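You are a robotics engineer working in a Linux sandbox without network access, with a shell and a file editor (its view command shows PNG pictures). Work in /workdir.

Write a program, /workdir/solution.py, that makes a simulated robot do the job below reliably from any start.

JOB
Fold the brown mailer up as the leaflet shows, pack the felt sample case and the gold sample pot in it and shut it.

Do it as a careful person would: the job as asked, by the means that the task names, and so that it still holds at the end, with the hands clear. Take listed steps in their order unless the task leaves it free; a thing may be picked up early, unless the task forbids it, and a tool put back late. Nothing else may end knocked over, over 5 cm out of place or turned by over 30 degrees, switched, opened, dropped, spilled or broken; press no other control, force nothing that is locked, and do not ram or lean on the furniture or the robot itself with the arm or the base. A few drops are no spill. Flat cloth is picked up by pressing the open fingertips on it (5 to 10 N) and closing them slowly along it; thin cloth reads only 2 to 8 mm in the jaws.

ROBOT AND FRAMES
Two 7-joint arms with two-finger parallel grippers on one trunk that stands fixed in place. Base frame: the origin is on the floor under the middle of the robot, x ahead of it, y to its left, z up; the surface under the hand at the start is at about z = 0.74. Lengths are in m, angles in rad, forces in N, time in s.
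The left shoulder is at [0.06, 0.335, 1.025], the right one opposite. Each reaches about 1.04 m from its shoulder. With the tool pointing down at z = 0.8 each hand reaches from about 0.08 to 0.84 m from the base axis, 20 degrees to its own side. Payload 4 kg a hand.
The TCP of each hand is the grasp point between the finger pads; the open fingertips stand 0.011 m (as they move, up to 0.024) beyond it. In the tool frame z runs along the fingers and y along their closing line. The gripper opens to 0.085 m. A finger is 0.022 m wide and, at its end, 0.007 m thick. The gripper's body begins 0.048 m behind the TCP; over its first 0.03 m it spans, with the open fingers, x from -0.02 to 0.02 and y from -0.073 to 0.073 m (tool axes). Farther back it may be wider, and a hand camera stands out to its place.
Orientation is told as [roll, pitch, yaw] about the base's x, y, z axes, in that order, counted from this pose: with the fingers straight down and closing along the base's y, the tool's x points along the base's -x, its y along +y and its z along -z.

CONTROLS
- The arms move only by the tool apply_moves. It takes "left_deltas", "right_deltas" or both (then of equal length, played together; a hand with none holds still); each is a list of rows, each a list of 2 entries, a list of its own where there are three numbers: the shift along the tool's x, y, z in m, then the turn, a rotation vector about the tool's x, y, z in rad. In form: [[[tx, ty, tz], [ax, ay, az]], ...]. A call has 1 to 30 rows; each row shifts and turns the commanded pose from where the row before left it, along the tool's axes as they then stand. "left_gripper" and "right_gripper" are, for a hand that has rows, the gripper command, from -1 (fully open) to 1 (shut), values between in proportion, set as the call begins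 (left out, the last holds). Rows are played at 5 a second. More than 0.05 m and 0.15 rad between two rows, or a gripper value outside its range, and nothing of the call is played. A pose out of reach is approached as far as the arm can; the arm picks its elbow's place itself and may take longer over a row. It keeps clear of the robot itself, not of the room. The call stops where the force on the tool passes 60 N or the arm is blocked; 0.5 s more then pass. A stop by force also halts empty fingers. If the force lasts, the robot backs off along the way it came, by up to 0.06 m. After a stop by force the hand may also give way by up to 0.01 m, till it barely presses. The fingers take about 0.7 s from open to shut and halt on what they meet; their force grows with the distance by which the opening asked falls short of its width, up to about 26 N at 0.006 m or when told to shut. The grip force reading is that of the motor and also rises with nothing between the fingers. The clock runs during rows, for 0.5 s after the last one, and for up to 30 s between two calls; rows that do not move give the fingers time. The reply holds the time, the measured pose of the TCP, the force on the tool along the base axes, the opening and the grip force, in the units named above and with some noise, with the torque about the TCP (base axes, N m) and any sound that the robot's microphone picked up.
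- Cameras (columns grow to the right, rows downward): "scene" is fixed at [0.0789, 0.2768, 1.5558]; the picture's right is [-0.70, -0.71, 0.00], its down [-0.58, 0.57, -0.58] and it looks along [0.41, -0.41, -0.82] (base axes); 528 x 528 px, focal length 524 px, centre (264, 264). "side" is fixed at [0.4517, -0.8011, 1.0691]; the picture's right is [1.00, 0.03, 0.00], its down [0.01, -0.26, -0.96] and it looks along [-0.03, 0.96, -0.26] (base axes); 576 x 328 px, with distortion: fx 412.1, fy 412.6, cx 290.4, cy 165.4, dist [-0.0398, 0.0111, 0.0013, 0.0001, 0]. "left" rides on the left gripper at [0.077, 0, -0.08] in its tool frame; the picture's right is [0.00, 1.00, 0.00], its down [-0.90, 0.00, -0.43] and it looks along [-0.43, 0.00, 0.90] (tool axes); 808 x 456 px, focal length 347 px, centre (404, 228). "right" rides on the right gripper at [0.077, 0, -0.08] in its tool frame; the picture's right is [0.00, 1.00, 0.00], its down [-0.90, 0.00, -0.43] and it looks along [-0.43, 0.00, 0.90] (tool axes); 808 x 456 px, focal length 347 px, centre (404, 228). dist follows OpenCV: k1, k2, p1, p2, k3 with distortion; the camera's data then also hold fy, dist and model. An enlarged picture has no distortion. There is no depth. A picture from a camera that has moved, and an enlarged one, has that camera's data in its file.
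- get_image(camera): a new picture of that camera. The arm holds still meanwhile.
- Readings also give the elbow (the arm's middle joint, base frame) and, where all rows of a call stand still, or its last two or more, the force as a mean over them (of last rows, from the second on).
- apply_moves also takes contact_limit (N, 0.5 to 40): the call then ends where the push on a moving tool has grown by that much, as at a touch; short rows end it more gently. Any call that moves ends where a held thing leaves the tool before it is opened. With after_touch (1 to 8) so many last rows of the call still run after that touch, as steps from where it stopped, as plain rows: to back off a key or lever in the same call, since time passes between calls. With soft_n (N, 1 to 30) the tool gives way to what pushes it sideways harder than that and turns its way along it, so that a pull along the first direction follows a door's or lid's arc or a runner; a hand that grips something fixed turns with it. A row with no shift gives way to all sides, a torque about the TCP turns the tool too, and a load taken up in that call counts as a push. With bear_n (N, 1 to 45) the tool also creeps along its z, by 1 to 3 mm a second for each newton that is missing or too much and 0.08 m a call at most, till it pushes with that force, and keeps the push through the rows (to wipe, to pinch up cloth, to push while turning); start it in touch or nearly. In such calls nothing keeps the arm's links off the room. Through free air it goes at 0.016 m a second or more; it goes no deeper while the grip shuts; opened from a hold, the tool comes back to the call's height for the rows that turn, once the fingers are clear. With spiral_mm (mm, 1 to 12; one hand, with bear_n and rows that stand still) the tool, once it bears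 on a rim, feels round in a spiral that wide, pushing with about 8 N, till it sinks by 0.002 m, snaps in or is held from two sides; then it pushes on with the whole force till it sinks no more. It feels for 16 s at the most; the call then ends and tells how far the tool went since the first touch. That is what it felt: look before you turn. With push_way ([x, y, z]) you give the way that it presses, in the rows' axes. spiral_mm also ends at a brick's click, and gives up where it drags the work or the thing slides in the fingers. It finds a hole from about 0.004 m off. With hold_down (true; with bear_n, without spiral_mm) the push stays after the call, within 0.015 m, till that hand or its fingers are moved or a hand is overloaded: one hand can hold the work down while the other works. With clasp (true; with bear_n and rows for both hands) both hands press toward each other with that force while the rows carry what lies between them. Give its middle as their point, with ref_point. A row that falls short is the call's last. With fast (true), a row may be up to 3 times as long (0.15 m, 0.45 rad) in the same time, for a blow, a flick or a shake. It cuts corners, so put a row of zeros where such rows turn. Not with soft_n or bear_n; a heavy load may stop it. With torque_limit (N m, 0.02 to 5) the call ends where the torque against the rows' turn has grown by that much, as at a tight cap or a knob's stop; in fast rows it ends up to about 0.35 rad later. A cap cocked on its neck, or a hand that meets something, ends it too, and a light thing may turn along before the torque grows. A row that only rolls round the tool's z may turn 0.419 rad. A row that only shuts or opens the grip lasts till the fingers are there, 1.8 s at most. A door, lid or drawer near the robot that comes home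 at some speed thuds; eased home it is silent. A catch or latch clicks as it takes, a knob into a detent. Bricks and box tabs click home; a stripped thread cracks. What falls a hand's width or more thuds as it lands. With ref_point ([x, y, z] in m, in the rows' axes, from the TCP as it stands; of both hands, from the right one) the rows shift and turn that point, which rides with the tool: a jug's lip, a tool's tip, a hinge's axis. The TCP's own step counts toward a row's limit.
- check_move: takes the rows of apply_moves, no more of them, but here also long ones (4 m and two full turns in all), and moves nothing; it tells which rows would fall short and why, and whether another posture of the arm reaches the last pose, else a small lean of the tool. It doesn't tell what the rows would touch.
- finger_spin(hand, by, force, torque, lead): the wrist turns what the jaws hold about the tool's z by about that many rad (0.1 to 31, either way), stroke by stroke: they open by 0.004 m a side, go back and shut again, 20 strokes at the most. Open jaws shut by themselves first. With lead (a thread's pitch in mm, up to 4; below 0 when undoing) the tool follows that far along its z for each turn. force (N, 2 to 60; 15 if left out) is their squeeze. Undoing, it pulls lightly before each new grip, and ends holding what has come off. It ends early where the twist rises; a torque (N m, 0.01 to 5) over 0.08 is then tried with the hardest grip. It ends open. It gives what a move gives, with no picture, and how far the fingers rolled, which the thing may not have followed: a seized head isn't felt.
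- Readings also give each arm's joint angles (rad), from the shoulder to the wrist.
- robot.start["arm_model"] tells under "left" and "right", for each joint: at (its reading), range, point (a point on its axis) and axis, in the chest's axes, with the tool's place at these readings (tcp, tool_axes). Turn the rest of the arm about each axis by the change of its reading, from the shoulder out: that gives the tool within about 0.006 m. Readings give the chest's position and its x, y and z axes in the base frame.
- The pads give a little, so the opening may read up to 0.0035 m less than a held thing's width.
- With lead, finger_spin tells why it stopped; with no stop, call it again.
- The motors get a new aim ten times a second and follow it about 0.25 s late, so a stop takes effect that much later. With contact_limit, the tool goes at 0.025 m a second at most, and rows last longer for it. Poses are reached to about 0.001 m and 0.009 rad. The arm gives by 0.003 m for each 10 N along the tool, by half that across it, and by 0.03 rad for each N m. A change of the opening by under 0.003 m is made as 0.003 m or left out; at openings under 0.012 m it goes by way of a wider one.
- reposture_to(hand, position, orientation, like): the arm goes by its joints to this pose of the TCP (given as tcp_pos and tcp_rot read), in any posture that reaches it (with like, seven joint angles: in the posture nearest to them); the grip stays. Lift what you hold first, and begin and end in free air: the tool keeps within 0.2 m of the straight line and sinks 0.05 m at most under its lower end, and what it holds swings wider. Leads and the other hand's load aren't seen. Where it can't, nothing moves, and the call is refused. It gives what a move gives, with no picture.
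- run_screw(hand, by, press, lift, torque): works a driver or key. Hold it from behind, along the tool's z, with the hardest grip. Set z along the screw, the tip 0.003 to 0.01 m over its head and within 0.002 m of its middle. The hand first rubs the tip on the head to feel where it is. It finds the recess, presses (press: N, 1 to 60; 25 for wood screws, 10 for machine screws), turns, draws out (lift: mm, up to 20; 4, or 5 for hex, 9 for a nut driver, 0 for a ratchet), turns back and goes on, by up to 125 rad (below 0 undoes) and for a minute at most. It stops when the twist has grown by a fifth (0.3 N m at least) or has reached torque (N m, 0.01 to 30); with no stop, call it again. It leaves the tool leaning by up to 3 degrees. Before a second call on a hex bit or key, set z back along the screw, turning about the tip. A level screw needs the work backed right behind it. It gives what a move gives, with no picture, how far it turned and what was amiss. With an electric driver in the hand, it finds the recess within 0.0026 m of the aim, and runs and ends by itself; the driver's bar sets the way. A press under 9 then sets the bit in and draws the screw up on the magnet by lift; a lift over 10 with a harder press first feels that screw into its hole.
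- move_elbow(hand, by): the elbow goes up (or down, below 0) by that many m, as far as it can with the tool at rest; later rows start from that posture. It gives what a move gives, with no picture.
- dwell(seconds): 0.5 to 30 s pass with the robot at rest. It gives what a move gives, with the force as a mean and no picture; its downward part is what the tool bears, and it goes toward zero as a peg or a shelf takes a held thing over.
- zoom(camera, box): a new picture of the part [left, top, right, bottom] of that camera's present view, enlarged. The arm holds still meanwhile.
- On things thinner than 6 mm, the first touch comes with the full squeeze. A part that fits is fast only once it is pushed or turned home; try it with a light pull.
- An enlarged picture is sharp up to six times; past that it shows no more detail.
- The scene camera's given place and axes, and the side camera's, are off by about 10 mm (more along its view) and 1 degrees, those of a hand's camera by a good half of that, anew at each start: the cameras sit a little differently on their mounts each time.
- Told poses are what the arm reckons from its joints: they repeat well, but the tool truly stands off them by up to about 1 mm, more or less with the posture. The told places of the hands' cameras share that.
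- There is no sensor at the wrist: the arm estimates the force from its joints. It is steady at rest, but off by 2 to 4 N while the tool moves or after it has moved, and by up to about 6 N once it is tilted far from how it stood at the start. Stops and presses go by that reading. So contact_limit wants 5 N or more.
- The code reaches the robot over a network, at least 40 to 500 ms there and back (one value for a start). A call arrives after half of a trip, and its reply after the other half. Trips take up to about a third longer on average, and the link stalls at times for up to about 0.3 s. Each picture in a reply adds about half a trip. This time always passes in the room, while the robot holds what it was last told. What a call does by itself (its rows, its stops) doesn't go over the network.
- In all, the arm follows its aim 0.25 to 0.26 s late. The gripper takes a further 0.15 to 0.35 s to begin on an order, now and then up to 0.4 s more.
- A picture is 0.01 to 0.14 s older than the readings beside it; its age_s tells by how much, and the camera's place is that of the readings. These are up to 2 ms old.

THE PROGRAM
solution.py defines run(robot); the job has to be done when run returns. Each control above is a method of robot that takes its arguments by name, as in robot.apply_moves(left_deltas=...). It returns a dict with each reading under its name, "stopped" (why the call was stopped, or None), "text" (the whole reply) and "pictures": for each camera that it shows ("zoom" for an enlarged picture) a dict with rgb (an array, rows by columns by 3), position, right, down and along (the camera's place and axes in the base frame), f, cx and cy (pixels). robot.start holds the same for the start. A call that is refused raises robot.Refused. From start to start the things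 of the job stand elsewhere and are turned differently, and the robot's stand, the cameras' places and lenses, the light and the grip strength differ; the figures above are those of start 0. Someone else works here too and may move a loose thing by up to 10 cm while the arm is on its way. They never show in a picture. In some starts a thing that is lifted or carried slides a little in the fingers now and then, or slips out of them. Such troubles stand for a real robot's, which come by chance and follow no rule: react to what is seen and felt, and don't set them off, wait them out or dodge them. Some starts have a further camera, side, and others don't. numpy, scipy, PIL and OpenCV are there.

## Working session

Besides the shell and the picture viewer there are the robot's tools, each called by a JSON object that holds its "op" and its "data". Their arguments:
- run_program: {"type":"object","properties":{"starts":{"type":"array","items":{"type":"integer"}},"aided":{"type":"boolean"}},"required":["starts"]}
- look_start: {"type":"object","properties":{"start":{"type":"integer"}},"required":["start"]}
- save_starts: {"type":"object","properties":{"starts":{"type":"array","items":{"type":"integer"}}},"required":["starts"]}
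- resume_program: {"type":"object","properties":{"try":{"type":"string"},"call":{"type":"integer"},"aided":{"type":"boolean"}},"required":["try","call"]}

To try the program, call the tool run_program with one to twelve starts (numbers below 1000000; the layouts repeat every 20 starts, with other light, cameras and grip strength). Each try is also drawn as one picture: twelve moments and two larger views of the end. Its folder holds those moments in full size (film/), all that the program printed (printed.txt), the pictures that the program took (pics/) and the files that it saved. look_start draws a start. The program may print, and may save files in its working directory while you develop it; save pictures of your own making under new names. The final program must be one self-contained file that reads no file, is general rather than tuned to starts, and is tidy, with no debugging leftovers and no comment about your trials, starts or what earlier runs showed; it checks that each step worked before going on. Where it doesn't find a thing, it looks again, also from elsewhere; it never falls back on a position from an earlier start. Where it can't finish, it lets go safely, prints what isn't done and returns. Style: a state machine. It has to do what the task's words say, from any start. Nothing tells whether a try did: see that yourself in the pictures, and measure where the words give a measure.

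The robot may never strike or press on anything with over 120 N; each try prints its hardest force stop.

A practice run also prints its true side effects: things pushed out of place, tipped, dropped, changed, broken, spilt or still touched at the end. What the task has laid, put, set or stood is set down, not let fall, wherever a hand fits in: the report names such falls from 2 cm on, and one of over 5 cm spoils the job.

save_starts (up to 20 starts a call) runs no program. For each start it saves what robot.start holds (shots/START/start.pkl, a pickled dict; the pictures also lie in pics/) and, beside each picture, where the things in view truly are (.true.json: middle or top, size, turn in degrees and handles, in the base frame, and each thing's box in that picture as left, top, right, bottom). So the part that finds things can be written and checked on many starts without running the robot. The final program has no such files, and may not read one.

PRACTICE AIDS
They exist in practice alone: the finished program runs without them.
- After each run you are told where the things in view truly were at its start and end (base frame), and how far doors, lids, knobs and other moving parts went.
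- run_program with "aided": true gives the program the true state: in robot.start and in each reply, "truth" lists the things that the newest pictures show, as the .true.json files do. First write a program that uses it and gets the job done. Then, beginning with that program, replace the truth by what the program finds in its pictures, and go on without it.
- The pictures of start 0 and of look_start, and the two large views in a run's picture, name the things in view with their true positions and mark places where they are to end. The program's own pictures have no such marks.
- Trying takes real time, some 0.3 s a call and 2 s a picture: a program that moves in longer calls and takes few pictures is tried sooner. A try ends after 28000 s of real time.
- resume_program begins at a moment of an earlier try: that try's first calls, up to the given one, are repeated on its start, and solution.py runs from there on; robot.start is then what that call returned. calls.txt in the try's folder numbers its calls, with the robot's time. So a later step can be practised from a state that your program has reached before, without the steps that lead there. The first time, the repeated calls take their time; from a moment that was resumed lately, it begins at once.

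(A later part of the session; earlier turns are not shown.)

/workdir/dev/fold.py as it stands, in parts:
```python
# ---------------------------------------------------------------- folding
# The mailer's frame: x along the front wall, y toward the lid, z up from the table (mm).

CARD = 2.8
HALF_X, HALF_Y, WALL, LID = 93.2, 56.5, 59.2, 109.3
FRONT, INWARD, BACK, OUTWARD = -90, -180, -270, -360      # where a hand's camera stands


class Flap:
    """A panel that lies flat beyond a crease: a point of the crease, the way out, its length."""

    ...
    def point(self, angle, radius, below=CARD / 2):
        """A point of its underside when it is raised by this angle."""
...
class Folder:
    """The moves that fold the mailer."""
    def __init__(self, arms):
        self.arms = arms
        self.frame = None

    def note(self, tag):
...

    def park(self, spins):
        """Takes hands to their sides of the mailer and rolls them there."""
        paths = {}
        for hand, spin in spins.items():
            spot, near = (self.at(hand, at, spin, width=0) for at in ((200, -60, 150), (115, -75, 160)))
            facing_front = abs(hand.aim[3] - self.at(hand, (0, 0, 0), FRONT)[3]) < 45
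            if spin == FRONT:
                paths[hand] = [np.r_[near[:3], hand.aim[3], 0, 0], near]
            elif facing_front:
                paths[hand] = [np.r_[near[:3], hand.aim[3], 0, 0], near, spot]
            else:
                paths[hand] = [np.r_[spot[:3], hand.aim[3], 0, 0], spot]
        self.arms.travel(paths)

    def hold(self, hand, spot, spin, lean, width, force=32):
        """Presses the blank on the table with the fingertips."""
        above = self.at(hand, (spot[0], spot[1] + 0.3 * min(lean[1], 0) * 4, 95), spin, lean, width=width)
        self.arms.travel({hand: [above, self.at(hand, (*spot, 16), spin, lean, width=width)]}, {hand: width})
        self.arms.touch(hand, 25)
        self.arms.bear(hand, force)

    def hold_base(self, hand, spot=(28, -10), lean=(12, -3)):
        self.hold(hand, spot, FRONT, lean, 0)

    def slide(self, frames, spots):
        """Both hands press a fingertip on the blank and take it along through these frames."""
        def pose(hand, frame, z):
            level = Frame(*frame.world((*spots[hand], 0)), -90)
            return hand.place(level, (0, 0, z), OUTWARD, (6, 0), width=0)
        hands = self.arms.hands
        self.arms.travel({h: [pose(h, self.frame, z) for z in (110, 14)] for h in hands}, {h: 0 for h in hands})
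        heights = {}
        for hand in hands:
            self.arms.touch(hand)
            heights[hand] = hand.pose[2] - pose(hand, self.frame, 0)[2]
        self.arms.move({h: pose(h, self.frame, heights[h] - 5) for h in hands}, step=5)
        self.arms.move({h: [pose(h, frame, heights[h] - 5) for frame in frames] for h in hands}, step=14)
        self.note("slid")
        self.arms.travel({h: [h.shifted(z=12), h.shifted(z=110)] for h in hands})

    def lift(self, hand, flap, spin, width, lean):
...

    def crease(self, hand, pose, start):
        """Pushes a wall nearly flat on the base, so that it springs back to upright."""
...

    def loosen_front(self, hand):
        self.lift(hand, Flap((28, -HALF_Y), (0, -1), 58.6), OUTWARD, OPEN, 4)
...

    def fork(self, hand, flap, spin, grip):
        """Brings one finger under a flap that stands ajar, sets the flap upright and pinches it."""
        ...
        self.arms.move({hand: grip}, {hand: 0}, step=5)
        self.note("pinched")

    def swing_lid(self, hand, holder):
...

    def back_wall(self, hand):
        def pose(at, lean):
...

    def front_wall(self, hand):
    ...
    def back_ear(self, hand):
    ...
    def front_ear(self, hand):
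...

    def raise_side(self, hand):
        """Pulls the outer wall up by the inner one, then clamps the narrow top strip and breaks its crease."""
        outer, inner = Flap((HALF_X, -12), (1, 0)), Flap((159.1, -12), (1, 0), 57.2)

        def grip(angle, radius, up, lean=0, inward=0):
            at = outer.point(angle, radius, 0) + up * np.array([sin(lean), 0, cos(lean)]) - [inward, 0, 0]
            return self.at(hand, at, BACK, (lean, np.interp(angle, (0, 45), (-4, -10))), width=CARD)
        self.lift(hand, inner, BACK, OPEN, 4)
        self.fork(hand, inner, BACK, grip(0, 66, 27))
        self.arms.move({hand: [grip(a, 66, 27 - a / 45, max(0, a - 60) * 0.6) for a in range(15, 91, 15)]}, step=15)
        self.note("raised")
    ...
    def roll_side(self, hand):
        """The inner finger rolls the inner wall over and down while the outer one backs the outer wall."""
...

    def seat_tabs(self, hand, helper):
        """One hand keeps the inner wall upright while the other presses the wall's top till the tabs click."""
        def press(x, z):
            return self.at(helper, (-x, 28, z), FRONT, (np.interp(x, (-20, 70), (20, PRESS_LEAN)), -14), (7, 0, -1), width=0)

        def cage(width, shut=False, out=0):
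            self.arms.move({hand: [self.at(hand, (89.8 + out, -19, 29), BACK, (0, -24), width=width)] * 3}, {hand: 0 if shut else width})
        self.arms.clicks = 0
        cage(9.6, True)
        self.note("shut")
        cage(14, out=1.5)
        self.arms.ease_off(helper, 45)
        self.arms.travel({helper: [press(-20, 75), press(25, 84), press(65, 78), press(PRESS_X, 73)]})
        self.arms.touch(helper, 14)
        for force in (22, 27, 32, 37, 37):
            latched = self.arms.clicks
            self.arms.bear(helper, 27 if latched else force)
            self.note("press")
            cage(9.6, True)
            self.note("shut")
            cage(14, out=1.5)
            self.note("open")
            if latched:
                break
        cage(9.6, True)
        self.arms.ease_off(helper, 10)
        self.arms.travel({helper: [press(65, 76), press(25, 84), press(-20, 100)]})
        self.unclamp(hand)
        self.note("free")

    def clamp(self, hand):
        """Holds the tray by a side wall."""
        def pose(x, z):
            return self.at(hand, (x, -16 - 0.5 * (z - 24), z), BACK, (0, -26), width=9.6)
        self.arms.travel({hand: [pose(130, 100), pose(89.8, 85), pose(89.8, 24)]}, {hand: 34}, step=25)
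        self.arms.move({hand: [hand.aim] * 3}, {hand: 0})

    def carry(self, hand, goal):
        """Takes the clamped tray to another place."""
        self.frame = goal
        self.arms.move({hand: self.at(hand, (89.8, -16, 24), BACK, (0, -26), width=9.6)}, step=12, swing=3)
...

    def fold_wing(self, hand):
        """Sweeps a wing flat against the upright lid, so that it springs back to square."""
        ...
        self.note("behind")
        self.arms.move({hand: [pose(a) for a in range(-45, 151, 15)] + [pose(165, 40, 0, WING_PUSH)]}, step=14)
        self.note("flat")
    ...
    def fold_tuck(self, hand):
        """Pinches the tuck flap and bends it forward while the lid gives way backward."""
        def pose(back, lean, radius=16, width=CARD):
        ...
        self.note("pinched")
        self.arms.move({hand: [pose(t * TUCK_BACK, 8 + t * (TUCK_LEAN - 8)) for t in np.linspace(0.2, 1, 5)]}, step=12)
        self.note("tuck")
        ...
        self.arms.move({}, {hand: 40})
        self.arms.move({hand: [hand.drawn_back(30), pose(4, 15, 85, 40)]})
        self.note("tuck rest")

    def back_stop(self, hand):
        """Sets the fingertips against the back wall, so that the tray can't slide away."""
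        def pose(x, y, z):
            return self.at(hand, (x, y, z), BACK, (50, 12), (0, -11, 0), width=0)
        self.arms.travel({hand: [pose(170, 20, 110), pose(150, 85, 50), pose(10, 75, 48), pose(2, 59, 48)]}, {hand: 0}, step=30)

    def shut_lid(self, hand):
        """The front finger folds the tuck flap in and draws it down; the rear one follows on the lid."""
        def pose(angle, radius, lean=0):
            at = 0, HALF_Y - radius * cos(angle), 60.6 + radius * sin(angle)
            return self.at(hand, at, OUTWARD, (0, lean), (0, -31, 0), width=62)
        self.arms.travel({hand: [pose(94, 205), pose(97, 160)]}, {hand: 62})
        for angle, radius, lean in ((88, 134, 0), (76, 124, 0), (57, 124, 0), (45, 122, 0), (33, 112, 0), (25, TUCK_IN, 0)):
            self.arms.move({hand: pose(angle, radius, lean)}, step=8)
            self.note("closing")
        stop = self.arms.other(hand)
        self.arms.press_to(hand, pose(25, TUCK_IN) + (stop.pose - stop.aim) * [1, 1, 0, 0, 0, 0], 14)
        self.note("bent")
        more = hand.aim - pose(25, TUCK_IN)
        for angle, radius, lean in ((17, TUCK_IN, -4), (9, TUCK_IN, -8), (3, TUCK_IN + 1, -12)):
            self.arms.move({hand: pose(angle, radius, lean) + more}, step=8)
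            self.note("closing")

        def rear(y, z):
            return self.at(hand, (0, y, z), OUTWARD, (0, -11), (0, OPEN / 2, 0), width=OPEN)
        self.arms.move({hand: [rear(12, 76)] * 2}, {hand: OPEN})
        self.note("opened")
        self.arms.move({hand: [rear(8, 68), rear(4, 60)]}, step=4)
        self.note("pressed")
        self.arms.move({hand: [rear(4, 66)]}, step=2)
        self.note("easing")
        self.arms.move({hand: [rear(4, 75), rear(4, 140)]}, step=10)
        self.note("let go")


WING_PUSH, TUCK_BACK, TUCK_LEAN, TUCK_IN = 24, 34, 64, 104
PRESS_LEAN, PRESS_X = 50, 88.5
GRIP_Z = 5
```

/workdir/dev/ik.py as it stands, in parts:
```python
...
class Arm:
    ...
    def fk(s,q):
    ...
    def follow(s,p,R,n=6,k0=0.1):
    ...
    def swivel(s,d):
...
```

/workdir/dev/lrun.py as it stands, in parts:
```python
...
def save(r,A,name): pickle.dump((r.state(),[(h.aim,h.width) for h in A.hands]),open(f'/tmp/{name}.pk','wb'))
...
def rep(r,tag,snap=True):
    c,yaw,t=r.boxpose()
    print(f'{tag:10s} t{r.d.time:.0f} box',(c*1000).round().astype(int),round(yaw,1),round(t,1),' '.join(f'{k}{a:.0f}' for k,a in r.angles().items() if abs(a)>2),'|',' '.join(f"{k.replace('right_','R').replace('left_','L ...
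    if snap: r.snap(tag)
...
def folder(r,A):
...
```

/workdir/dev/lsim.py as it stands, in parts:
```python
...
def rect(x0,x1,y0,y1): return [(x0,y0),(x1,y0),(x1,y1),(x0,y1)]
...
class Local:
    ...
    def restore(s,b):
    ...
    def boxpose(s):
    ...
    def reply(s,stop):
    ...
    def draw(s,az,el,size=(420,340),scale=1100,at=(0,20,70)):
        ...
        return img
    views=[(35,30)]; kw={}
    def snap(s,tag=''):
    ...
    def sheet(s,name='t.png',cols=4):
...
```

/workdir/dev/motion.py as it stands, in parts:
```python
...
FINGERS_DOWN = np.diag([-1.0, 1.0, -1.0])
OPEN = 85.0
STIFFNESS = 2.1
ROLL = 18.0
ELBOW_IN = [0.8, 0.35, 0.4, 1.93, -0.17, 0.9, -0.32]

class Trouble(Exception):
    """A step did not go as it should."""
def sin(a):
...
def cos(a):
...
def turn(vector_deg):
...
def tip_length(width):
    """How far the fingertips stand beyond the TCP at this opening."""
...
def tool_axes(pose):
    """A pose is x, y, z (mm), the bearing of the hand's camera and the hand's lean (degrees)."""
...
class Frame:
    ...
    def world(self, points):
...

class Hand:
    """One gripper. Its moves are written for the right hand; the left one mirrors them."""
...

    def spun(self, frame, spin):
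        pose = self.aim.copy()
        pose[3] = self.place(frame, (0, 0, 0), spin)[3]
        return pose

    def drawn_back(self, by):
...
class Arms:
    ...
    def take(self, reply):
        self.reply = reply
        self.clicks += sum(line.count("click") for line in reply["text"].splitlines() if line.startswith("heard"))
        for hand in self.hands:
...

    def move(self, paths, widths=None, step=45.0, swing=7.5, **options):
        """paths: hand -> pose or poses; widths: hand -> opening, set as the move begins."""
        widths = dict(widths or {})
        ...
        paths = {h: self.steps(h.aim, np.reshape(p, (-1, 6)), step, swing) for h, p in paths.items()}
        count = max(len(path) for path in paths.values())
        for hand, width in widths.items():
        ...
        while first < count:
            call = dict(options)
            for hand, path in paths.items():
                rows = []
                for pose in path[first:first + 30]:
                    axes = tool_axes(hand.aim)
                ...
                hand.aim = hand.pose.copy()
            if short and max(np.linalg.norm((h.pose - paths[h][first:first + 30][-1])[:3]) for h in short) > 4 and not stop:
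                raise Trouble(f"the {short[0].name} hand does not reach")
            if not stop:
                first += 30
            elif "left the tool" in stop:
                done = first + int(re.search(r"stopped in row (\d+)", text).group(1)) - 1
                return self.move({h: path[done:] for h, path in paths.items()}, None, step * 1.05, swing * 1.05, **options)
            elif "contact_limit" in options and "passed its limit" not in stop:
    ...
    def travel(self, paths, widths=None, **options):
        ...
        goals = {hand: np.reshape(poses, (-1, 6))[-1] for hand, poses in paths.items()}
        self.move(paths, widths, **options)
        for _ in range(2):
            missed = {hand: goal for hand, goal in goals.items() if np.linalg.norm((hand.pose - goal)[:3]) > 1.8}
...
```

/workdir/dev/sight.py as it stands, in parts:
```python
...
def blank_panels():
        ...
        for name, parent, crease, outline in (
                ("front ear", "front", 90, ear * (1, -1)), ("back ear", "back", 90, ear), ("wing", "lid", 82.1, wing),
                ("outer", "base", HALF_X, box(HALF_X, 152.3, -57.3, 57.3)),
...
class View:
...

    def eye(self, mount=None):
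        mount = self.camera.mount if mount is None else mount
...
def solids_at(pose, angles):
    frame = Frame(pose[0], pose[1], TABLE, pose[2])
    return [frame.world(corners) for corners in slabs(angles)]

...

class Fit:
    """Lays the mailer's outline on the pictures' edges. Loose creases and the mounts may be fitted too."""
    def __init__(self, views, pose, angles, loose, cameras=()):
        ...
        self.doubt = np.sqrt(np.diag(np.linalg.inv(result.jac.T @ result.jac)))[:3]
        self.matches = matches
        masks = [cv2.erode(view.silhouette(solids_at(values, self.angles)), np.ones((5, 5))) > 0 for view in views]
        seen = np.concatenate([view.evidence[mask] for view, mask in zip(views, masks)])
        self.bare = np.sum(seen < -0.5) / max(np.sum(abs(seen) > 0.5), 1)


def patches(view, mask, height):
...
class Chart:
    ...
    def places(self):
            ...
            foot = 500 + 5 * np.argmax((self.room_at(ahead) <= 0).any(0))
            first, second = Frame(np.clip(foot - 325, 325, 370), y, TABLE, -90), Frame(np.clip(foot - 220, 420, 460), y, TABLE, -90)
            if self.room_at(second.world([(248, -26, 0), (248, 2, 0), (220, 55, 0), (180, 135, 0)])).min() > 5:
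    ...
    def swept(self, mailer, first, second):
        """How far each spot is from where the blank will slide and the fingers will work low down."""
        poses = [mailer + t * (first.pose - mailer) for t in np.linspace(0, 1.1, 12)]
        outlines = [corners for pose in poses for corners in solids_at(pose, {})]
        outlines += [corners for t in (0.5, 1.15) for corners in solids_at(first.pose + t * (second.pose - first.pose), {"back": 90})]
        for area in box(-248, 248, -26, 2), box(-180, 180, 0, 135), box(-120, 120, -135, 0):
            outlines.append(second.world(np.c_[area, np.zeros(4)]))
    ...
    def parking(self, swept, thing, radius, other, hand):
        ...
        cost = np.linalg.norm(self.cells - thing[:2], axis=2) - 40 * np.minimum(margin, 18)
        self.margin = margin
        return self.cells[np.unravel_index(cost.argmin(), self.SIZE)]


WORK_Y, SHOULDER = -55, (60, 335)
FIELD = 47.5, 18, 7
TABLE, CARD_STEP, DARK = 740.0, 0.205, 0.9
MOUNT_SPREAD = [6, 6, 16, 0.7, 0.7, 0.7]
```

```bash
cd /workdir; cat runs/035_start14/printed.txt | bash /tmp/flt | sed -E 's/ (back|front)8[0-9]//g; s/ rin98 rtop81//' | cut -c1-150 | grep -v "^roll\|left the tool"; cat dev/s1.py; grep -h " E" runs/036_start{5,16,17}/printed.txt | tr '\n' ' '; grep -h "#\|TROUB" runs/036_start{5,16,17}/printed.txt | cut -c1-200
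```

```text
frame [469.5 -16.3 -97.3]
  # 32 heard: click, click
frame [470.5 -16.2 -97.1]
frame [465. -55. -90.]
held True 41.9
picked    #57 t400 [0.465, -0.055, 0.741] -90.0 0 rin99 rtop81 tuck4 L[1,0,0]w42e[0,0,0] R[1,-2,-1]w0e[0,0,-1] E272
frame [464.7 -55.  -89.9]
above     #60 t404 [0.465, -0.055, 0.741] -90.0 0 rin99 rtop81 tuck4 L[0,1,1]w42e[-1,-1,0] R[1,-2,-1]w0e[0,0,-1] E98
down      #63 t408 [0.465, -0.055, 0.741] -90.0 0 rin99 rtop81 L[1,1,2]w42e[0,0,0] R[1,-2,-1]w0e[0,0,0] E75
packed    #66 t413 [0.465, -0.055, 0.741] -90.0 0 rin99 rtop81 L[1,1,0]w51e[0,0,0] R[1,-2,-1]w0e[0,0,0] E191
held True 43.6
picked    #72 t427 [0.465, -0.055, 0.741] -90.0 0 rin99 rtop81 L[1,1,2]w51e[0,0,-1] R[-1,-2,-2]w44e[0,0,0] E127
frame [465. -55. -90.]
above     #75 t431 [0.465, -0.055, 0.741] -90.0 0 rin99 rtop81 tuck4 L[1,1,2]w51e[0,0,-1] R[0,-3,-2]w44e[0,0,-1] E125
down      #78 t434 [0.465, -0.055, 0.741] -90.0 0 rin99 rtop81 L[1,1,2]w51e[0,0,0] R[0,-1,1]w44e[0,0,0] E125
packed    #81 t439 [0.464, -0.055, 0.741] -90.0 0 rin99 rtop81 L[1,1,2]w51e[0,0,0] R[-1,-2,0]w52e[0,0,0] E125
{'felt sample case': ([0.464, -0.028, 0.751], 20.0), 'gold sample pot': ([0.464, -0.093, 0.751], 153.0)}
frame [463.7 -55.3 -90.3]
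frame [463.7 -55.  -90.1]
behind    #88 t451 [0.464, -0.055, 0.742] -90.0 0 rtop81 L[1,0,0]w10e[0,0,0] R[-1,-2,1]w0e[0,1,0] E125
flat      #90 t455 [0.469, -0.053, 0.743] -88.0 1 lid-14 rin99 rwing172 rtop80 tuck4 L[4,2,1]w10e[2,1,0] R[-4,-2,-2]w0e[-2,1,0] E34
wing      #92 t458 [0.464, -0.055, 0.742] -90.0 0 rwing92 rtop80 L[1,1,1]w10e[0,0,0] R[-1,0,-1]w0e[0,1,0] E37
frame [463.6 -54.5 -89.7]
behind    #99 t472 [0.464, -0.055, 0.742] -90.0 0 front90 rin100 rwing92 rtop80 L[1,2,0]w0e[1,-1,0] R[-1,-2,-1]w10e[0,1,0] E160
flat      #101 t476 [0.469, -0.056, 0.743] -92.0 1 front90 lwing172 lid-14 rin101 rwing92 rtop80 tuck4 L[-4,1,1]w0e[-2,-1,-1] R[2,-3,0]w10e[2,0,0] E13
wing      #103 t479 [0.465, -0.055, 0.742] -90.0 0 front90 lwing92 rin101 rwing92 rtop80 L[0,1,0]w0e[1,-1,0] R[-1,-1,1]w10e[0,1,0] E216
frame [464.7 -55.  -90.1]
pinched   #112 t495 [0.466, -0.055, 0.742] -90.0 0 front90 lin93 lwing92 rwing92 rtop78 tuck9 L[1,1,1]w10e[1,0,0] R[-2,-1,-2]w3e[0,1,0] E216
tuck      #114 t499 [0.466, -0.054, 0.742] -89.0 0 front90 lin93 lwing92 lid-25 rwing92 rtop78 tuck94 L[4,-1,2]w10e[1,0,0] R[0,-3,6]w3e[-1,2,4] E32
tuck rest #118 t506 [0.465, -0.055, 0.742] -90.0 0 front90 lin93 lwing92 lid-8 rin101 rwing92 tuck45 L[2,0,0]w10e[0,-1,0] R[-1,-3,1]w40e[1,0,0] E33
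frame [465.6 -55.3 -89.6]
stop      #124 t516 [0.461, -0.064, 0.741] -91.0 0 front90 lwing92 ltop87 lid-7 rwing92 tuck45 L[0,3,1]w0e[1,-1,0] R[-1,-2,-1]w40e[1,0,0] E166
closing   #127 t520 [0.461, -0.064, 0.741] -91.0 0 back90 front90 lwing92 ltop87 lid-6 rwing92 tuck46 L[0,2,1]w0e[1,-1,0] R[2,-2,0]w62e[1,0,0] E166
closing   #129 t522 [0.461, -0.064, 0.741] -91.0 0 back91 front90 lwing92 ltop87 lid2 rwing92 tuck64 L[0,2,1]w0e[1,-1,0] R[1,-2,1]w62e[1,1,1] E166
closing   #131 t524 [0.46, -0.065, 0.741] -91.0 0 back91 front90 lwing92 ltop87 lid19 rwing92 tuck69 L[0,2,1]w0e[1,-1,0] R[1,-2,2]w62e[0,0,1] E166
closing   #133 t526 [0.46, -0.065, 0.741] -91.0 0 back91 front90 lwing92 ltop87 lid30 rwing92 tuck75 L[0,2,1]w0e[1,-1,0] R[-3,-1,3]w62e[0,1,1] E166
closing   #135 t527 [0.468, -0.065, 0.741] -91.0 0 back91 front90 lwing92 ltop87 lid44 rwing92 rtop78 tuck84 L[3,2,1]w0e[1,-1,0] R[-4,-2,3]w62e[0,1,1]
closing   #137 t529 [0.469, -0.065, 0.741] -90.0 0 back91 front90 lwing92 ltop87 lid52 rwing92 rtop78 tuck99 L[3,2,1]w0e[2,-1,0] R[-6,-2,4]w63e[-2,1,1
bent      #140 t531 [0.47, -0.066, 0.741] -89.0 0 back91 front90 lwing92 ltop87 lid52 rwing92 rtop78 tuck108 L[4,2,1]w0e[2,-1,1] R[-4,-1,5]w63e[-3,1,1
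closing   #142 t532 [0.47, -0.067, 0.741] -89.0 0 back91 front90 lwing92 ltop87 lid59 rwing92 rtop78 tuck109 L[4,3,1]w0e[2,-1,1] R[-4,0,2]w63e[-2,1,1]
closing   #144 t533 [0.47, -0.067, 0.741] -89.0 0 back91 front90 lwing92 ltop87 lid68 rwing92 rtop78 tuck108 L[4,3,1]w0e[2,-1,1] R[-4,0,3]w63e[-2,1,1]
closing   #146 t535 [0.47, -0.067, 0.741] -89.0 0 back91 front90 lwing92 ltop87 lid73 rwing92 rtop78 tuck106 L[4,3,1]w0e[2,-1,1] R[-6,-1,3]w62e[-2,0,1
opened    #148 t536 [0.461, -0.065, 0.741] -89.0 0 back91 lwing92 ltop87 lid75 rwing92 rtop78 tuck101 L[0,3,1]w0e[0,-1,0] R[-1,-2,1]w85e[0,0,0] E166
pressed   #150 t538 [0.46, -0.064, 0.741] -88.0 0 back91 lwing92 ltop87 lid86 rwing92 rtop78 tuck94 L[-1,3,0]w0e[0,-1,0] R[1,-1,4]w85e[4,1,3] E166
easing    #152 t540 [0.458, -0.065, 0.741] -88.0 0 back91 lwing92 ltop87 lid86 rwing92 rtop78 tuck93 L[-1,3,1]w0e[0,-1,0] R[0,-1,-2]w85e[1,1,1] E166
let go    #154 t543 [0.458, -0.065, 0.741] -88.0 0 back91 lwing92 ltop87 lid86 rtop78 tuck93 L[0,2,0]w0e[0,-1,0] R[0,0,-2]w85e[1,1,0] E166
later     #156 t543 [0.458, -0.065, 0.741] -88.0 0 back91 lwing92 ltop87 lid86 rtop78 tuck93 L[0,2,0]w0e[0,-1,0] R[0,0,-2]w85e[1,1,0] E166
import pickle,sys,time; from PIL import Image
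for f in('motion','fold','sight'): exec(open(f'dev/{f}.py').read())
TP=np.load('dev/true_poses.npy')
def load(s):
    D=pickle.load(open(f'runs/036_start{s}/views.pkl','rb')); C={'left':Camera(),'right':Camera()}
    V=[View(d[2],C[d[1]]) for d in D]
    for c in C.values(): c.learn_card([v for v in V[:8] if v.camera is c])
    return D,C,V
if __name__=='__main__':
  for s in(0,1,2,3,7,15,19):
    D,C,V=load(s); t=time.time(); p=search(V[2:8],{},(450,20,0),(160,240,180)); t1=time.time()
    F=Fit(V[:8],p,{},{},list(C.values())); T=TP[s]*[1000,1000,180/np.pi]
    print(s,(p-T).round(),(F.pose-T).round(2),F.points,'err %.2f bare %.3f'%(F.error,F.bare),F.doubt.round(2),*[c.mount.round(1) for c in C.values()],'%.1f %.1f'%(t1-t,time.time()-t1))
    print('   single',*[(Fit([v],F.pose+[3,3,1],{},{}).pose-T).round(1) for v in V[:8]])
front E 477 back E 370 out E 341 trouble   #15 t19 [0.488, 0.148, 0.741] -151.0 0  L[-1,-1,2]w85e[0,0,0] R[0,-1,-1]w85e[0,0,0] E587 front E 361 back E 328 out E 269 case E 440 trouble   #15 t17 [0.357, -0.049, 0.741] -80.0 0  L[1,0,1]w85e[0,0,0] R[-1,0,0]w85e[0,0,0] E440 front E 340 back E 319 out E 258 trouble   #13 t16 [0.455, -0.051, 0.741] -60.0 0  L[0,0,-1]w85e[0,0,0] R[1,-1,-1]w85e[0,0,0] E430   # 11 the left upper arm leant on something, up to 40 N
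  # 11 hardest press of base, trunk or arm so far: 39 N
  # 12 the left upper arm leant on something, up to 49 N
  # 12 hardest press of base, trunk or arm so far: 49 N
  # 13 the left upper arm leant on something, up to 67 N
  # 13 hardest press of base, trunk or arm so far: 67 N
  # 13 stopped in row 1 (left hand): the arm was blocked (upper arm on something outside); the commanded pose is now the measured one
TROUBLE stopped in row 1 (left hand): the arm was blocked (upper arm on something outside); the commanded pose is now the measured one
trouble   #15 t19 [0.488, 0.148, 0.741] -151.0 0  L[-1,-1,2]w85e[0,0,0] R[0,-1,-1]w85e[0,0,0] E587
  # 11 the left upper arm leant on something, up to 9 N
  # 13 the left upper arm leant on something, up to 19 N
  # 13 stopped in row 2 (left hand): the arm was blocked; the commanded pose is now the measured one
TROUBLE stopped in row 2 (left hand): the arm was blocked; the commanded pose is now the measured one
trouble   #15 t17 [0.357, -0.049, 0.741] -80.0 0  L[1,0,1]w85e[0,0,0] R[-1,0,0]w85e[0,0,0] E440
  # 11 the left upper arm leant on something, up to 24 N
  # 11 stopped in row 4 (left hand): the arm was blocked (upper arm on something outside); the commanded pose is now the measured one
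TROUBLE stopped in row 4 (left hand): the arm was blocked (upper arm on something outside); the commanded pose is now the measured one
trouble   #13 t16 [0.455, -0.051, 0.741] -60.0 0  L[0,0,-1]w85e[0,0,0] R[1,-1,-1]w85e[0,0,0] E430
```

```bash
cd /workdir; cat > dev/k5.py <<'E'
import sys; sys.path.insert(0,'dev')
from ik import *; from motion import *
import copy
L=Hand('left'); F=Frame(450,-55,740,-90)
def go(A,a,b):
    for p in Arms.steps(a,[b],20,5): e=A.follow(p[:3]/1000,tool_axes(p))
    return e
def up(A):
    z=A.P[3][2]
    while A.P[3][2]-z<.15 and A.swivel(np.array([0,0,1.])): pass
for tag,at,spin,lean in(('back low',(175,-55,150),-270,(14,-18)),('back hi',(200,-60,280),-270,(0,0)),('back hi lean',(165,20,250),-270,(15,-12)),('out hi',(200,-30,280),-360,(0,0)),('inward',(200,-60,280),-200,(0,0))):
  for rz in(0,1):
    A=Arm('left'); c,C,_,_=A.fk(A.q); p0=np.r_[c*1000,-180,0,0]; p1=L.place(F,(115,-75,160),-90); go(A,p0,p1); e0=A.P[3][1]
    if rz: up(A)
    e1=A.P[3][1]; p2=L.place(F,at,spin,lean); go(A,p1,p2); q0=A.q.copy(); e2=A.P[3][1]
    A.q=np.array(ELBOW_IN); m=A.follow(p2[:3]/1000,tool_axes(p2),n=30,k0=0); dev=[A.fk(q0+t*(A.q-q0)) for t in np.linspace(0,1,21)]
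    d=np.array([x[0]*1000-p2[:3] for x in dev])
    print(tag,rz,'E',round(e0*1000),round(e1*1000),round(e2*1000),'->',round(A.P[3][1]*1000),'miss',round(m*1000),'dev',d.min(0).round(),d.max(0).round(),'Emax',round(max(x[2][3][1] for x in dev)*1000),q0.round(2),A.q.round(2))
print(A.rng.round(2))
E
python dev/k5.py
```

```text
back low 0 E 296 296 296 -> 276 miss 0 dev [-1. -0. -1.] [0. 1. 0.] Emax 296 [ 0.48  0.2  -0.03  2.3  -0.21  0.26 -0.31] [ 0.75  0.2   0.28  2.31 -0.46  0.28 -0.06]
back low 1 E 296 222 248 -> 276 miss 0 dev [-1. -0. -2.] [0. 1. 0.] Emax 276 [ 1.07  0.22  0.67  2.32 -0.73  0.34  0.21] [ 0.75  0.2   0.28  2.31 -0.46  0.28 -0.06]
back hi 0 E 296 296 301 -> 270 miss 0 dev [-0. -0. -2.] [0. 0. 0.] Emax 301 [ 0.43  0.19 -0.1   1.69  0.02  1.26 -0.53] [ 0.87  0.19  0.44  1.71 -0.09  1.26 -0.41]
back hi 1 E 296 222 247 -> 270 miss 0 dev [-0. -0. -1.] [0. 0. 0.] Emax 270 [ 1.11  0.22  0.76  1.71 -0.16  1.27 -0.32] [ 0.87  0.19  0.44  1.71 -0.09  1.26 -0.41]
back hi lean 0 E 296 296 308 -> 276 miss 0 dev [-1. -0. -2.] [0. 1. 0.] Emax 308 [ 0.3   0.22 -0.09  1.82 -0.2   0.82 -0.27] [ 0.68  0.22  0.37  1.83 -0.35  0.85 -0.13]
back hi lean 1 E 296 222 244 -> 276 miss 0 dev [-0. -0. -2.] [0. 1. 0.] Emax 276 [ 0.97  0.25  0.74  1.84 -0.48  0.89 -0.  ] [ 0.68  0.22  0.37  1.83 -0.35  0.85 -0.13]
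out hi 0 E 296 296 269 -> 127 miss 0 dev [ -4.  -0. -24.] [ 0. 10.  0.] Emax 269 [ 0.67  0.25  0.26  1.63 -0.07  1.27 -1.97] [ 1.38  0.5   1.4   1.65 -0.5   1.42 -1.49]
out hi 1 E 296 222 157 -> 127 miss 0 dev [-0. -0. -1.] [0. 0. 0.] Emax 157 [ 1.33  0.43  1.26  1.65 -0.42  1.37 -1.59] [ 1.38  0.5   1.4   1.65 -0.5   1.42 -1.49]
inward 0 E 296 296 316 -> 300 miss 0 dev [-0. -0. -1.] [0. 0. 0.] Emax 316 [ 0.23  0.21 -0.34  1.69  0.08  1.26  0.63] [ 0.45  0.19 -0.07  1.69  0.02  1.26  0.7 ]
inward 1 E 296 222 267 -> 300 miss 0 dev [-0. -0. -2.] [0. 1. 0.] Emax 300 [ 0.91  0.2   0.49  1.71 -0.09  1.26  0.82] [ 0.45  0.19 -0.07  1.69  0.02  1.26  0.7 ]
[[-3.05  3.05]
 [-2.2   2.2 ]
 [-3.05  3.05]
 [ 0.03  2.53]
 [-3.05  3.05]
 [-2.04  2.04]
 [-3.05  3.05]]
```

```bash
cd /workdir; mkdir -p dev/old; cp dev/motion.py dev/fold.py dev/sight.py dev/old/; python - <<'E'
import re
def sub(fn,a,b):
    s=open(fn).read(); assert s.count(a)==1,(fn,a,s.count(a)); open(fn,'w').write(s.replace(a,b))
m='dev/motion.py'
sub(m,'''    def move(self, paths, widths=None, step=45.0, swing=7.5, **options):
        """paths: hand -> pose or poses; widths: hand -> opening, set as the move begins."""''','''    def move(self, paths, widths=None, step=45.0, swing=7.5, free=False, **options):
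        """paths: hand -> pose or poses; widths: hand -> opening, set as the move begins.
        Tells whether it went all the way. In free air the left elbow is watched."""''')
sub(m,'''            call = dict(options)
            for hand, path in paths.items():
                rows = []
                for pose in path[first:first + 30]:''','''            call, elbow, watched = dict(options), self.elbow, free and self.left in paths
            last = min(count, first + (int(np.clip((ELBOW_OUT + 35 - elbow) / 12, 3, 30)) if watched else 30))
            for hand, path in paths.items():
                rows = []
                for pose in path[first:last]:''')
sub(m,"paths[h][first:first + 30][-1])","paths[h][last - 1])")
sub(m,'''                first += 30
''','''                first = last
                if watched and self.elbow > max(ELBOW_OUT, elbow + 2):
                    self.raise_elbow()
''')
sub(m,"None, step * 1.05, swing * 1.05, **options)","None, step * 1.05, swing * 1.05, free, **options)")
sub(m,"        self.move(paths, widths, **options)\n        for _","        self.move(paths, widths, free=True, **options)\n        for _")
sub(m,'''        self.reply = reply
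''','''        self.reply, self.elbow = reply, reply["left_elbow"][1] * 1000
''')
sub(m,"ELBOW_IN = [0.8, 0.35, 0.4, 1.93, -0.17, 0.9, -0.32]","ELBOW_IN, ELBOW_OUT = [0.8, 0.35, 0.4, 1.93, -0.17, 0.9, -0.32], 360")
E
sed -n 1,12p dev/motion.py >/dev/null; cat runs/036_start17/calls.txt | head -20; python - <<'E'
import pickle
s=pickle.load(open('/workdir/shots/0/start.pkl','rb')); print(s.keys()); print({k:(v if k!='rgb' else v.shape) for k,v in s['pictures']['left'].items()})
import numpy as np
for i in range(20):
    s=pickle.load(open(f'/workdir/shots/{i}/start.pkl','rb')); print(i,s['left_tcp_pos'],s['right_tcp_pos'],s['left_elbow'][1],np.round(s['left_tcp_rot'],1),np.round(s['right_tcp_rot'],1),(np.load('/workdir/dev/true_poses.npy')[i]*[1000,1000,57.3]).round())
E
```

```text
1 1.5 s apply_moves
2 1.5 s get_image
3 1.7 s get_image
4 7.3 s apply_moves
5 7.4 s get_image
6 7.5 s get_image
7 10.7 s apply_moves
8 10.8 s get_image
9 10.9 s get_image
10 14.2 s apply_moves
11 16.4 s apply_moves
12 16.4 s get_image
13 16.5 s zoom
dict_keys(['stopped', 'text', 'time', 'left_tcp_pos', 'left_tcp_rot', 'left_ft_force', 'left_wrist_torque', 'left_gripper_width', 'left_finger_force', 'left_joint angles', 'left_elbow', 'right_tcp_pos', 'right_tcp_rot', 'right_ft_force', 'right_wrist_torque', 'right_gripper_width', 'right_finger_force', 'right_joint angles', 'right_elbow', 'chest position', 'chest axes', 'pictures', 'arm_model'])
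{'position': array([0.4426, 0.1594, 1.0807]), 'right': array([-0.0018,  1.    , -0.0014]), 'down': array([0.902 , 0.0023, 0.4317]), 'along': array([ 4.317e-01, -4.000e-04, -9.020e-01]), 'f': 347.3, 'cx': 404.0, 'cy': 228.0, 'age_s': 0.029, 'rgb': (456, 808, 3)}
0 [0.5196, 0.1595, 1.0008] [0.4359, -0.3245, 1.0511] 0.3529 [ 0. -0.  0.] [0. 0. 0.] [378. -91. -81.]
1 [0.4944, 0.2259, 1.0656] [0.4928, -0.2294, 0.9902] 0.339 [0. 0. 0.] [ 0. -0.  0.] [432.  22. -53.]
2 [0.4164, 0.1958, 1.0742] [0.5294, -0.1224, 1.0259] 0.3351 [0. 0. 0.] [0. 0. 0.] [ 383.   50. -116.]
3 [0.4892, 0.2369, 1.0601] [0.5172, -0.1666, 1.0124] 0.4429 [ 0. -0.  0.] [0. 0. 0.] [463.   6. -63.]
4 [0.4938, 0.2271, 1.0177] [0.4658, -0.2803, 1.0111] 0.372 [0. 0. 0.] [0. 0. 0.] [ 415.  -25. -116.]
5 [0.4723, 0.3298, 1.0333] [0.4564, -0.0511, 1.0041] 0.498 [ 0. -0.  0.] [-0.  0.  0.] [ 488.  148. -151.]
6 [0.4315, 0.1589, 1.0797] [0.4524, -0.3008, 1.0491] 0.341 [0. 0. 0.] [0. 0. 0.] [371. -69. -55.]
7 [0.5077, 0.1932, 0.9945] [0.4758, -0.2626, 1.0328] 0.3542 [0. 0. 0.] [ 0. -0.  0.] [355. -41. -76.]
8 [0.526, 0.1364, 0.9989] [0.4768, -0.261, 1.08] 0.3319 [0. 0. 0.] [0. 0. 0.] [408. -25. -69.]
9 [0.5054, 0.1991, 1.0087] [0.4477, -0.1034, 1.0602] 0.3709 [0. 0. 0.] [0. 0. 0.] [ 500.   41. -124.]
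10 [0.5111, 0.1854, 1.0443] [0.4356, -0.1458, 1.0749] 0.359 [0. 0. 0.] [0. 0. 0.] [403. -23. -57.]
11 [0.5508, 0.3004, 0.989] [0.5043, -0.2025, 1.0049] 0.497 [ 0. -0.  0.] [0. 0. 0.] [409.  33. -64.]
12 [0.4314, 0.1606, 1.0707] [0.4821, -0.2524, 1.0561] 0.342 [-0. -0.  0.] [ 0. -0. -0.] [422. -26. -70.]
13 [0.4742, 0.265, 1.0175] [0.4444, -0.1168, 1.0614] 0.4521 [0. 0. 0.] [ 0. -0.  0.] [432.  33. -78.]
14 [0.5127, 0.1816, 0.9808] [0.4895, -0.2367, 1.0484] 0.373 [ 0. -0.  0.] [ 0. -0. -0.] [466. -18. -97.]
15 [0.5015, 0.2096, 1.046] [0.4849, -0.2457, 1.016] 0.371 [0. 0. 0.] [ 0. -0.  0.] [425. -57.   8.]
16 [0.4414, 0.1291, 1.0427] [0.4762, -0.2623, 1.0538] 0.342 [0. 0. 0.] [ 0. -0.  0.] [357. -49. -80.]
17 [0.4463, 0.1074, 1.0809] [0.4898, -0.2356, 1.0269] 0.3049 [0. 0. 0.] [-0. -0.  0.] [455. -51. -60.]
18 [0.5083, 0.1923, 1.0445] [0.4279, -0.1673, 1.0709] 0.3549 [0. 0. 0.] [ 0. -0.  0.] [ 368.   25. -118.]
19 [0.4896, 0.3017, 1.0005] [0.526, -0.1381, 1.0191] 0.4671 [0. 0. 0.] [ 0. -0.  0.] [463.  68. -67.]
```

```bash
cd /workdir; python - <<'E'
def sub(fn,a,b):
    s=open(fn).read(); assert s.count(a)==1,(fn,a,s.count(a)); open(fn,'w').write(s.replace(a,b))
def between(fn,a,b,new):
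    s=open(fn).read(); i=s.index(a); j=s.index(b,i); open(fn,'w').write(s[:i]+new+s[j:])
f='dev/fold.py'
sub(f,'''FRONT, INWARD, BACK, OUTWARD = -90, -180, -270, -360      # where a hand's camera stands
''','''FRONT, INWARD, BACK, OUTWARD = -90, -180, -270, -360      # where a hand's camera stands
PARKED = {FRONT: ((115, -75, 160), (0, 0)), BACK: ((175, -55, 150), (14, -18)), OUTWARD: ((195, 0, 150), (14, 0))}
SIDE_X, SIDE_WIDTH = 89.8, 9.6                            # the middle and the thickness of a finished side wall
GRIP_Z = 5
''')
sub(f,'''        self.frame = None
''','''        self.frame, self.holder, self.held, self.clamper = None, None, None, None
''')
between(f,"    def park(self","    def crease(self",'''    def park(self, spins):
        """Takes hands to their sides of the mailer, from where their cameras see it."""
        def facing_front(hand):
            return hand.spin_in(self.frame) > -135

        def pose(hand, spin, place):
            return self.at(hand, PARKED[place][0], spin, PARKED[place][1], width=0)
        for hand in spins:
            self.release(hand)
        left, paths = self.arms.left, {}
        for hand, spin in spins.items():
            if facing_front(hand) and spin != FRONT:
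                self.arms.travel({hand: [pose(hand, hand.spin_in(self.frame), FRONT), pose(hand, BACK, FRONT), pose(hand, BACK, BACK)]})
                if hand is left:
                    self.arms.tuck_elbow()
            if spin != FRONT:
                paths[hand] = pose(hand, spin, spin)
        self.arms.travel(paths)
        for hand in spins.keys() - paths.keys():
            self.arms.travel({hand: [pose(hand, hand.spin_in(self.frame), FRONT), pose(hand, FRONT, FRONT)]})

    def hold(self, hand, spot, spin, lean, width):
        """Presses the blank on the table with the fingertips."""
        if self.holder is hand and self.held[0] == spot:
            return
        self.release(hand)
        above = self.at(hand, (spot[0], spot[1] + 1.2 * min(lean[1], 0), 95), spin, lean, width=width)
        self.arms.travel({hand: [above, self.at(hand, (*spot, 16), spin, lean, width=width)]}, {hand: width})
        if not self.arms.touch(hand, 25) or hand.pose[2] > self.at(hand, (*spot, 9), spin, lean)[2] + width / 2 * sin(abs(lean[1])):
            raise Trouble("the holding hand does not find the blank")
        self.holder, self.held = hand, (spot, above)
        self.arms.bear(hand, 32)

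    def hold_base(self, hand, spot=(25, -10), lean=(12, -3)):
        self.hold(hand, spot, FRONT, lean, 0)

    def release(self, hand):
        """Takes a hand off the mailer, if it holds it."""
        if self.holder is hand:
            self.holder = None
            self.arms.ease_off(hand, 45)
            self.arms.travel({hand: self.held[1]})
        if self.clamper is hand:
            self.clamper = None
            self.unclamp(hand)

    def slide(self, goal, pairs):
        """Both hands press a fingertip on the blank and take it toward the goal. It lags, so they overshoot."""
        def pose(hand, frame, z):
            return hand.place(square_frame(*frame.world((*spots[hand], 0))[:2]), (0, 0, z), OUTWARD, (6, 0), width=0)
        start, hands = self.frame.pose, self.arms.hands
        way = (goal.pose - start) * (1 + OVERSHOOT) * min(1, 45 / max(abs(goal.yaw - start[2]), 1))
        frames = [table_frame(start + way * [min(1, 2 * t), min(1, 2 * t), t]) for t in np.linspace(0, 1, 7)[1:]]
        ends = max((pair[::k] for pair in pairs for k in (1, -1)), key=lambda pair: np.subtract(*pair) @ frames[2].axes[1, :2])
        spots, heights = dict(zip(hands, ends)), {}
        self.arms.travel({h: [pose(h, self.frame, z) for z in (110, 14)] for h in hands}, {h: 0 for h in hands})
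        for hand in hands:
            if not self.arms.touch(hand):
                raise Trouble("a fingertip does not find the blank")
            heights[hand] = hand.pose[2] - pose(hand, self.frame, 0)[2]
        self.arms.move({h: pose(h, self.frame, heights[h] - 5) for h in hands}, step=5)
        self.arms.move({h: [pose(h, frame, heights[h] - 5) for frame in frames] for h in hands}, step=14)
        self.arms.move({h: h.shifted(z=12) for h in hands})
        self.arms.travel({h: h.shifted(z=120) for h in hands}, {h: 60 for h in hands})
        self.frame = table_frame(start + way / (1 + OVERSHOOT))

    def lift(self, hand, flap, spin, push):
        """Presses a finger pad against the flap's edge and swings the edge off the table."""
        def pose(a, radius):
            return self.at(hand, flap.point(a, radius), spin, 4 * flap.outward, (*(OPEN / 2 * flap.outward), 0), width=OPEN)
        start = pose(0, flap.length + 7)
        self.arms.travel({hand: [start + [0, 0, z, 0, 0, 0] for z in (75, 12)]}, {hand: OPEN})
        touched = self.arms.touch(hand, 16)
        level = np.array([0, 0, hand.aim[2] - 0.5 - start[2] if touched else -1.5, 0, 0, 0])
        if level[2] > 6:
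            raise Trouble("the fingers meet something above the table")
        arc = [pose(a, flap.length - push * min(1, 0.5 + a / 16)) + level for a in (0, 2, 5, 8, 14, *np.linspace(22, 68, 6))]
        self.arms.move({hand: [start + level] + arc}, step=7)
        self.note("lifted")
        self.arms.move({hand: [pose(a, flap.length + 8) for a in (60, 45)]}, step=20)

''')
between(f,"    def loosen_front(self","    def back_wall(self",'''    def loosen_front(self, hand, push):
        self.lift(hand, Flap((28, -HALF_Y), (0, -1), 58.6), OUTWARD, push)
        self.arms.move({hand: hand.shifted(z=45)})

    def take_flap(self, hand, flap, spin, grip):
        """Sets a flap ajar, brings one finger under it, sets it upright and pinches it."""
        def pose(out, z):
            return self.at(hand, (*(flap.crease + out * flap.outward), z), spin, 12 * flap.outward, (*(30 * flap.outward), 0), width=60)
        for push in PUSHES:
            self.lift(hand, flap, spin, push)
            self.arms.move({hand: [pose(flap.length + 9, 45), pose(flap.length + 4, 6)]}, {hand: 60})
            self.arms.move({hand: [pose(flap.length - 13, 14), pose(flap.length - 24, 20)]}, step=8)
            self.arms.move({hand: [grip] * 2}, {hand: 0}, step=5)
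            self.note("pinched")
            if hand.pinches():
                return
            self.arms.move({hand: hand.shifted(z=50)}, {hand: 40})
        raise Trouble("a flap does not come off the table")

    def swing_lid(self, hand, holder):
        """Swings the lid and the back wall over by the tuck flap, far enough to get behind them."""
        def grip(back, tip, pull=0):
            root = Flap((20, HALF_Y), (0, 1)).point(back, WALL + LID + pull, 0)
            return self.at(hand, root + [0, 22 * cos(back + tip), 22 * sin(back + tip)], OUTWARD,
                           (0, 90 - back - tip), width=CARD)
        self.arms.travel({hand: self.at(hand, (120, 210, 120), OUTWARD)})
        self.take_flap(hand, Flap((20, HALF_Y + WALL + LID), (0, 1), 52.5), OUTWARD, grip(0, 78))
        self.hold_side(holder)
        self.arms.move({hand: [grip(b, 78 - 0.8 * b, min(b / 15, 3)) for b in range(10, 131, 10)]}, step=25)
        self.note("swung")
        self.arms.move({hand: [grip(b, 0.6 * (85 - b), 0) for b in (115, 100, 80, 64)]}, step=25)
        self.arms.move({}, {hand: 40})
        self.arms.travel({hand: [hand.drawn_back(60), self.at(hand, (200, 130, 230), OUTWARD, (10, 0))]})

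    def hold_side(self, hand):
        self.hold(hand, (185, 0), OUTWARD, (14, 0), 50)

''')
between(f,"    def raise_side(self",'        def grip(angle, radius, up','''    def raise_side(self, hand):
        """Pulls the outer wall up by the inner one, then clamps the narrow top strip and breaks its crease."""
        outer, inner = Flap((HALF_X, -12), (1, 0)), Flap((159.1, -12), (1, 0), 57.2)

''')
sub(f,'''        self.lift(hand, inner, BACK, OPEN, 4)
        self.fork(hand, inner, BACK, grip(0, 66, 27))
''','''        self.take_flap(hand, inner, BACK, grip(0, 66, 27))
''')
between(f,"    def seat_tabs(self","    def fold_wing(self",'''    def seat_tabs(self, hand, helper):
        """One hand keeps the inner wall upright while the other presses the wall's top. Tells whether the tabs clicked."""
        def press(x, z):
            return self.at(helper, (-x, 28, z), FRONT, (np.interp(x, (-20, 70), (20, 50)), -14), (7, 0, -1), width=0)

        def cage(shut):
            pose = self.at(hand, (SIDE_X + (0 if shut else 1.5), -19, 29), BACK, (0, -24), width=SIDE_WIDTH if shut else 14)
            self.arms.move({hand: [pose] * 3}, {hand: 0 if shut else 14})
        self.arms.clicks = 0
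        cage(True)
        self.note("shut")
        cage(False)
        self.holder = None
        self.arms.ease_off(helper, 45)
        self.arms.travel({helper: [press(-20, 75), press(25, 84), press(65, 78), press(88.5, 73)]})
        self.arms.touch(helper, 14)
        for force in (22, 27, 32, 37, 37):
            latched = self.arms.clicks
            self.arms.bear(helper, 27 if latched else force)
            self.note("press")
            cage(True)
            cage(False)
            if latched:
                break
        cage(True)
        self.arms.ease_off(helper, 10)
        self.arms.travel({helper: [press(65, 76), press(25, 84), press(-20, 100)]})
        self.unclamp(hand)
        return self.arms.clicks > 0

    def clamp(self, hand):
        """Holds the tray by a side wall."""
        def pose(x, z):
            return self.at(hand, (x, -16 - 0.5 * (z - 24), z), BACK, (0, -26), width=SIDE_WIDTH)
        if self.clamper is hand:
            return
        self.arms.travel({hand: [pose(130, 100), pose(SIDE_X, 85)]}, {hand: 34}, step=25)
        free = self.arms.move({hand: pose(SIDE_X, 24)}, step=5, contact_limit=10)
        if free:
            self.arms.move({hand: [hand.aim] * 3}, {hand: 0})
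        if not free or abs(hand.opening - SIDE_WIDTH) > 3.5:
            raise Trouble("the side wall is not between the fingers")
        self.clamper = hand

    def carry(self, hand, goal):
        """Takes the tray to another place."""
        self.clamp(hand)
        self.frame = goal
        self.arms.move({hand: self.at(hand, (SIDE_X, -16, 24), BACK, (0, -26), width=SIDE_WIDTH)}, step=12, swing=3)

    def unclamp(self, hand):
        self.arms.move({}, {hand: 30})
        self.arms.travel({hand: [hand.drawn_back(70), self.at(hand, (160, -55, 120), BACK, (5, -15), width=0)]})

''')
sub(f,"[pose(165, 40, 0, WING_PUSH)]","[pose(165, 40, 0, 24)]")
sub(f,"pose(t * TUCK_BACK, 8 + t * (TUCK_LEAN - 8))","pose(34 * t, 8 + 56 * t)")
sub(f,'''        self.note("pinched")
        self.arms.move({hand: [pose(34''','''        if not hand.pinches():
            raise Trouble("the tuck flap is not between the fingers")
        self.arms.move({hand: [pose(34''')
sub(f,'''        self.arms.move({hand: [hand.drawn_back(30), pose(4, 15, 85, 40)]})
        self.note("tuck rest")
''','''        self.arms.travel({hand: [hand.drawn_back(30), pose(4, 15, 85, 40), self.at(hand, (180, -10, 250), OUTWARD, (10, 0))]})
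''')
sub(f,"pose(10, 75, 48), pose(2, 59, 48)]","pose(30, 75, 48), pose(22, 59, 48)]")
between(f,"    def shut_lid(self","WING_PUSH, TUCK_BACK",'''    def shut_lid(self, hand):
        """The front finger folds the tuck flap in and draws it down; the rear one follows on the lid."""
        def front(angle, radius, lean=0):
            at = -20, HALF_Y - radius * cos(angle), 60.6 + radius * sin(angle)
            return self.at(hand, at, OUTWARD, (0, lean), (0, -31, 0), width=62)

        def rear(y, z):
            return self.at(hand, (-20, y, z), OUTWARD, (0, -11), (0, OPEN / 2, 0), width=OPEN)
        self.arms.travel({hand: [self.at(hand, (160, 30, 260), OUTWARD), front(94, 205), front(97, 160)]}, {hand: 62})
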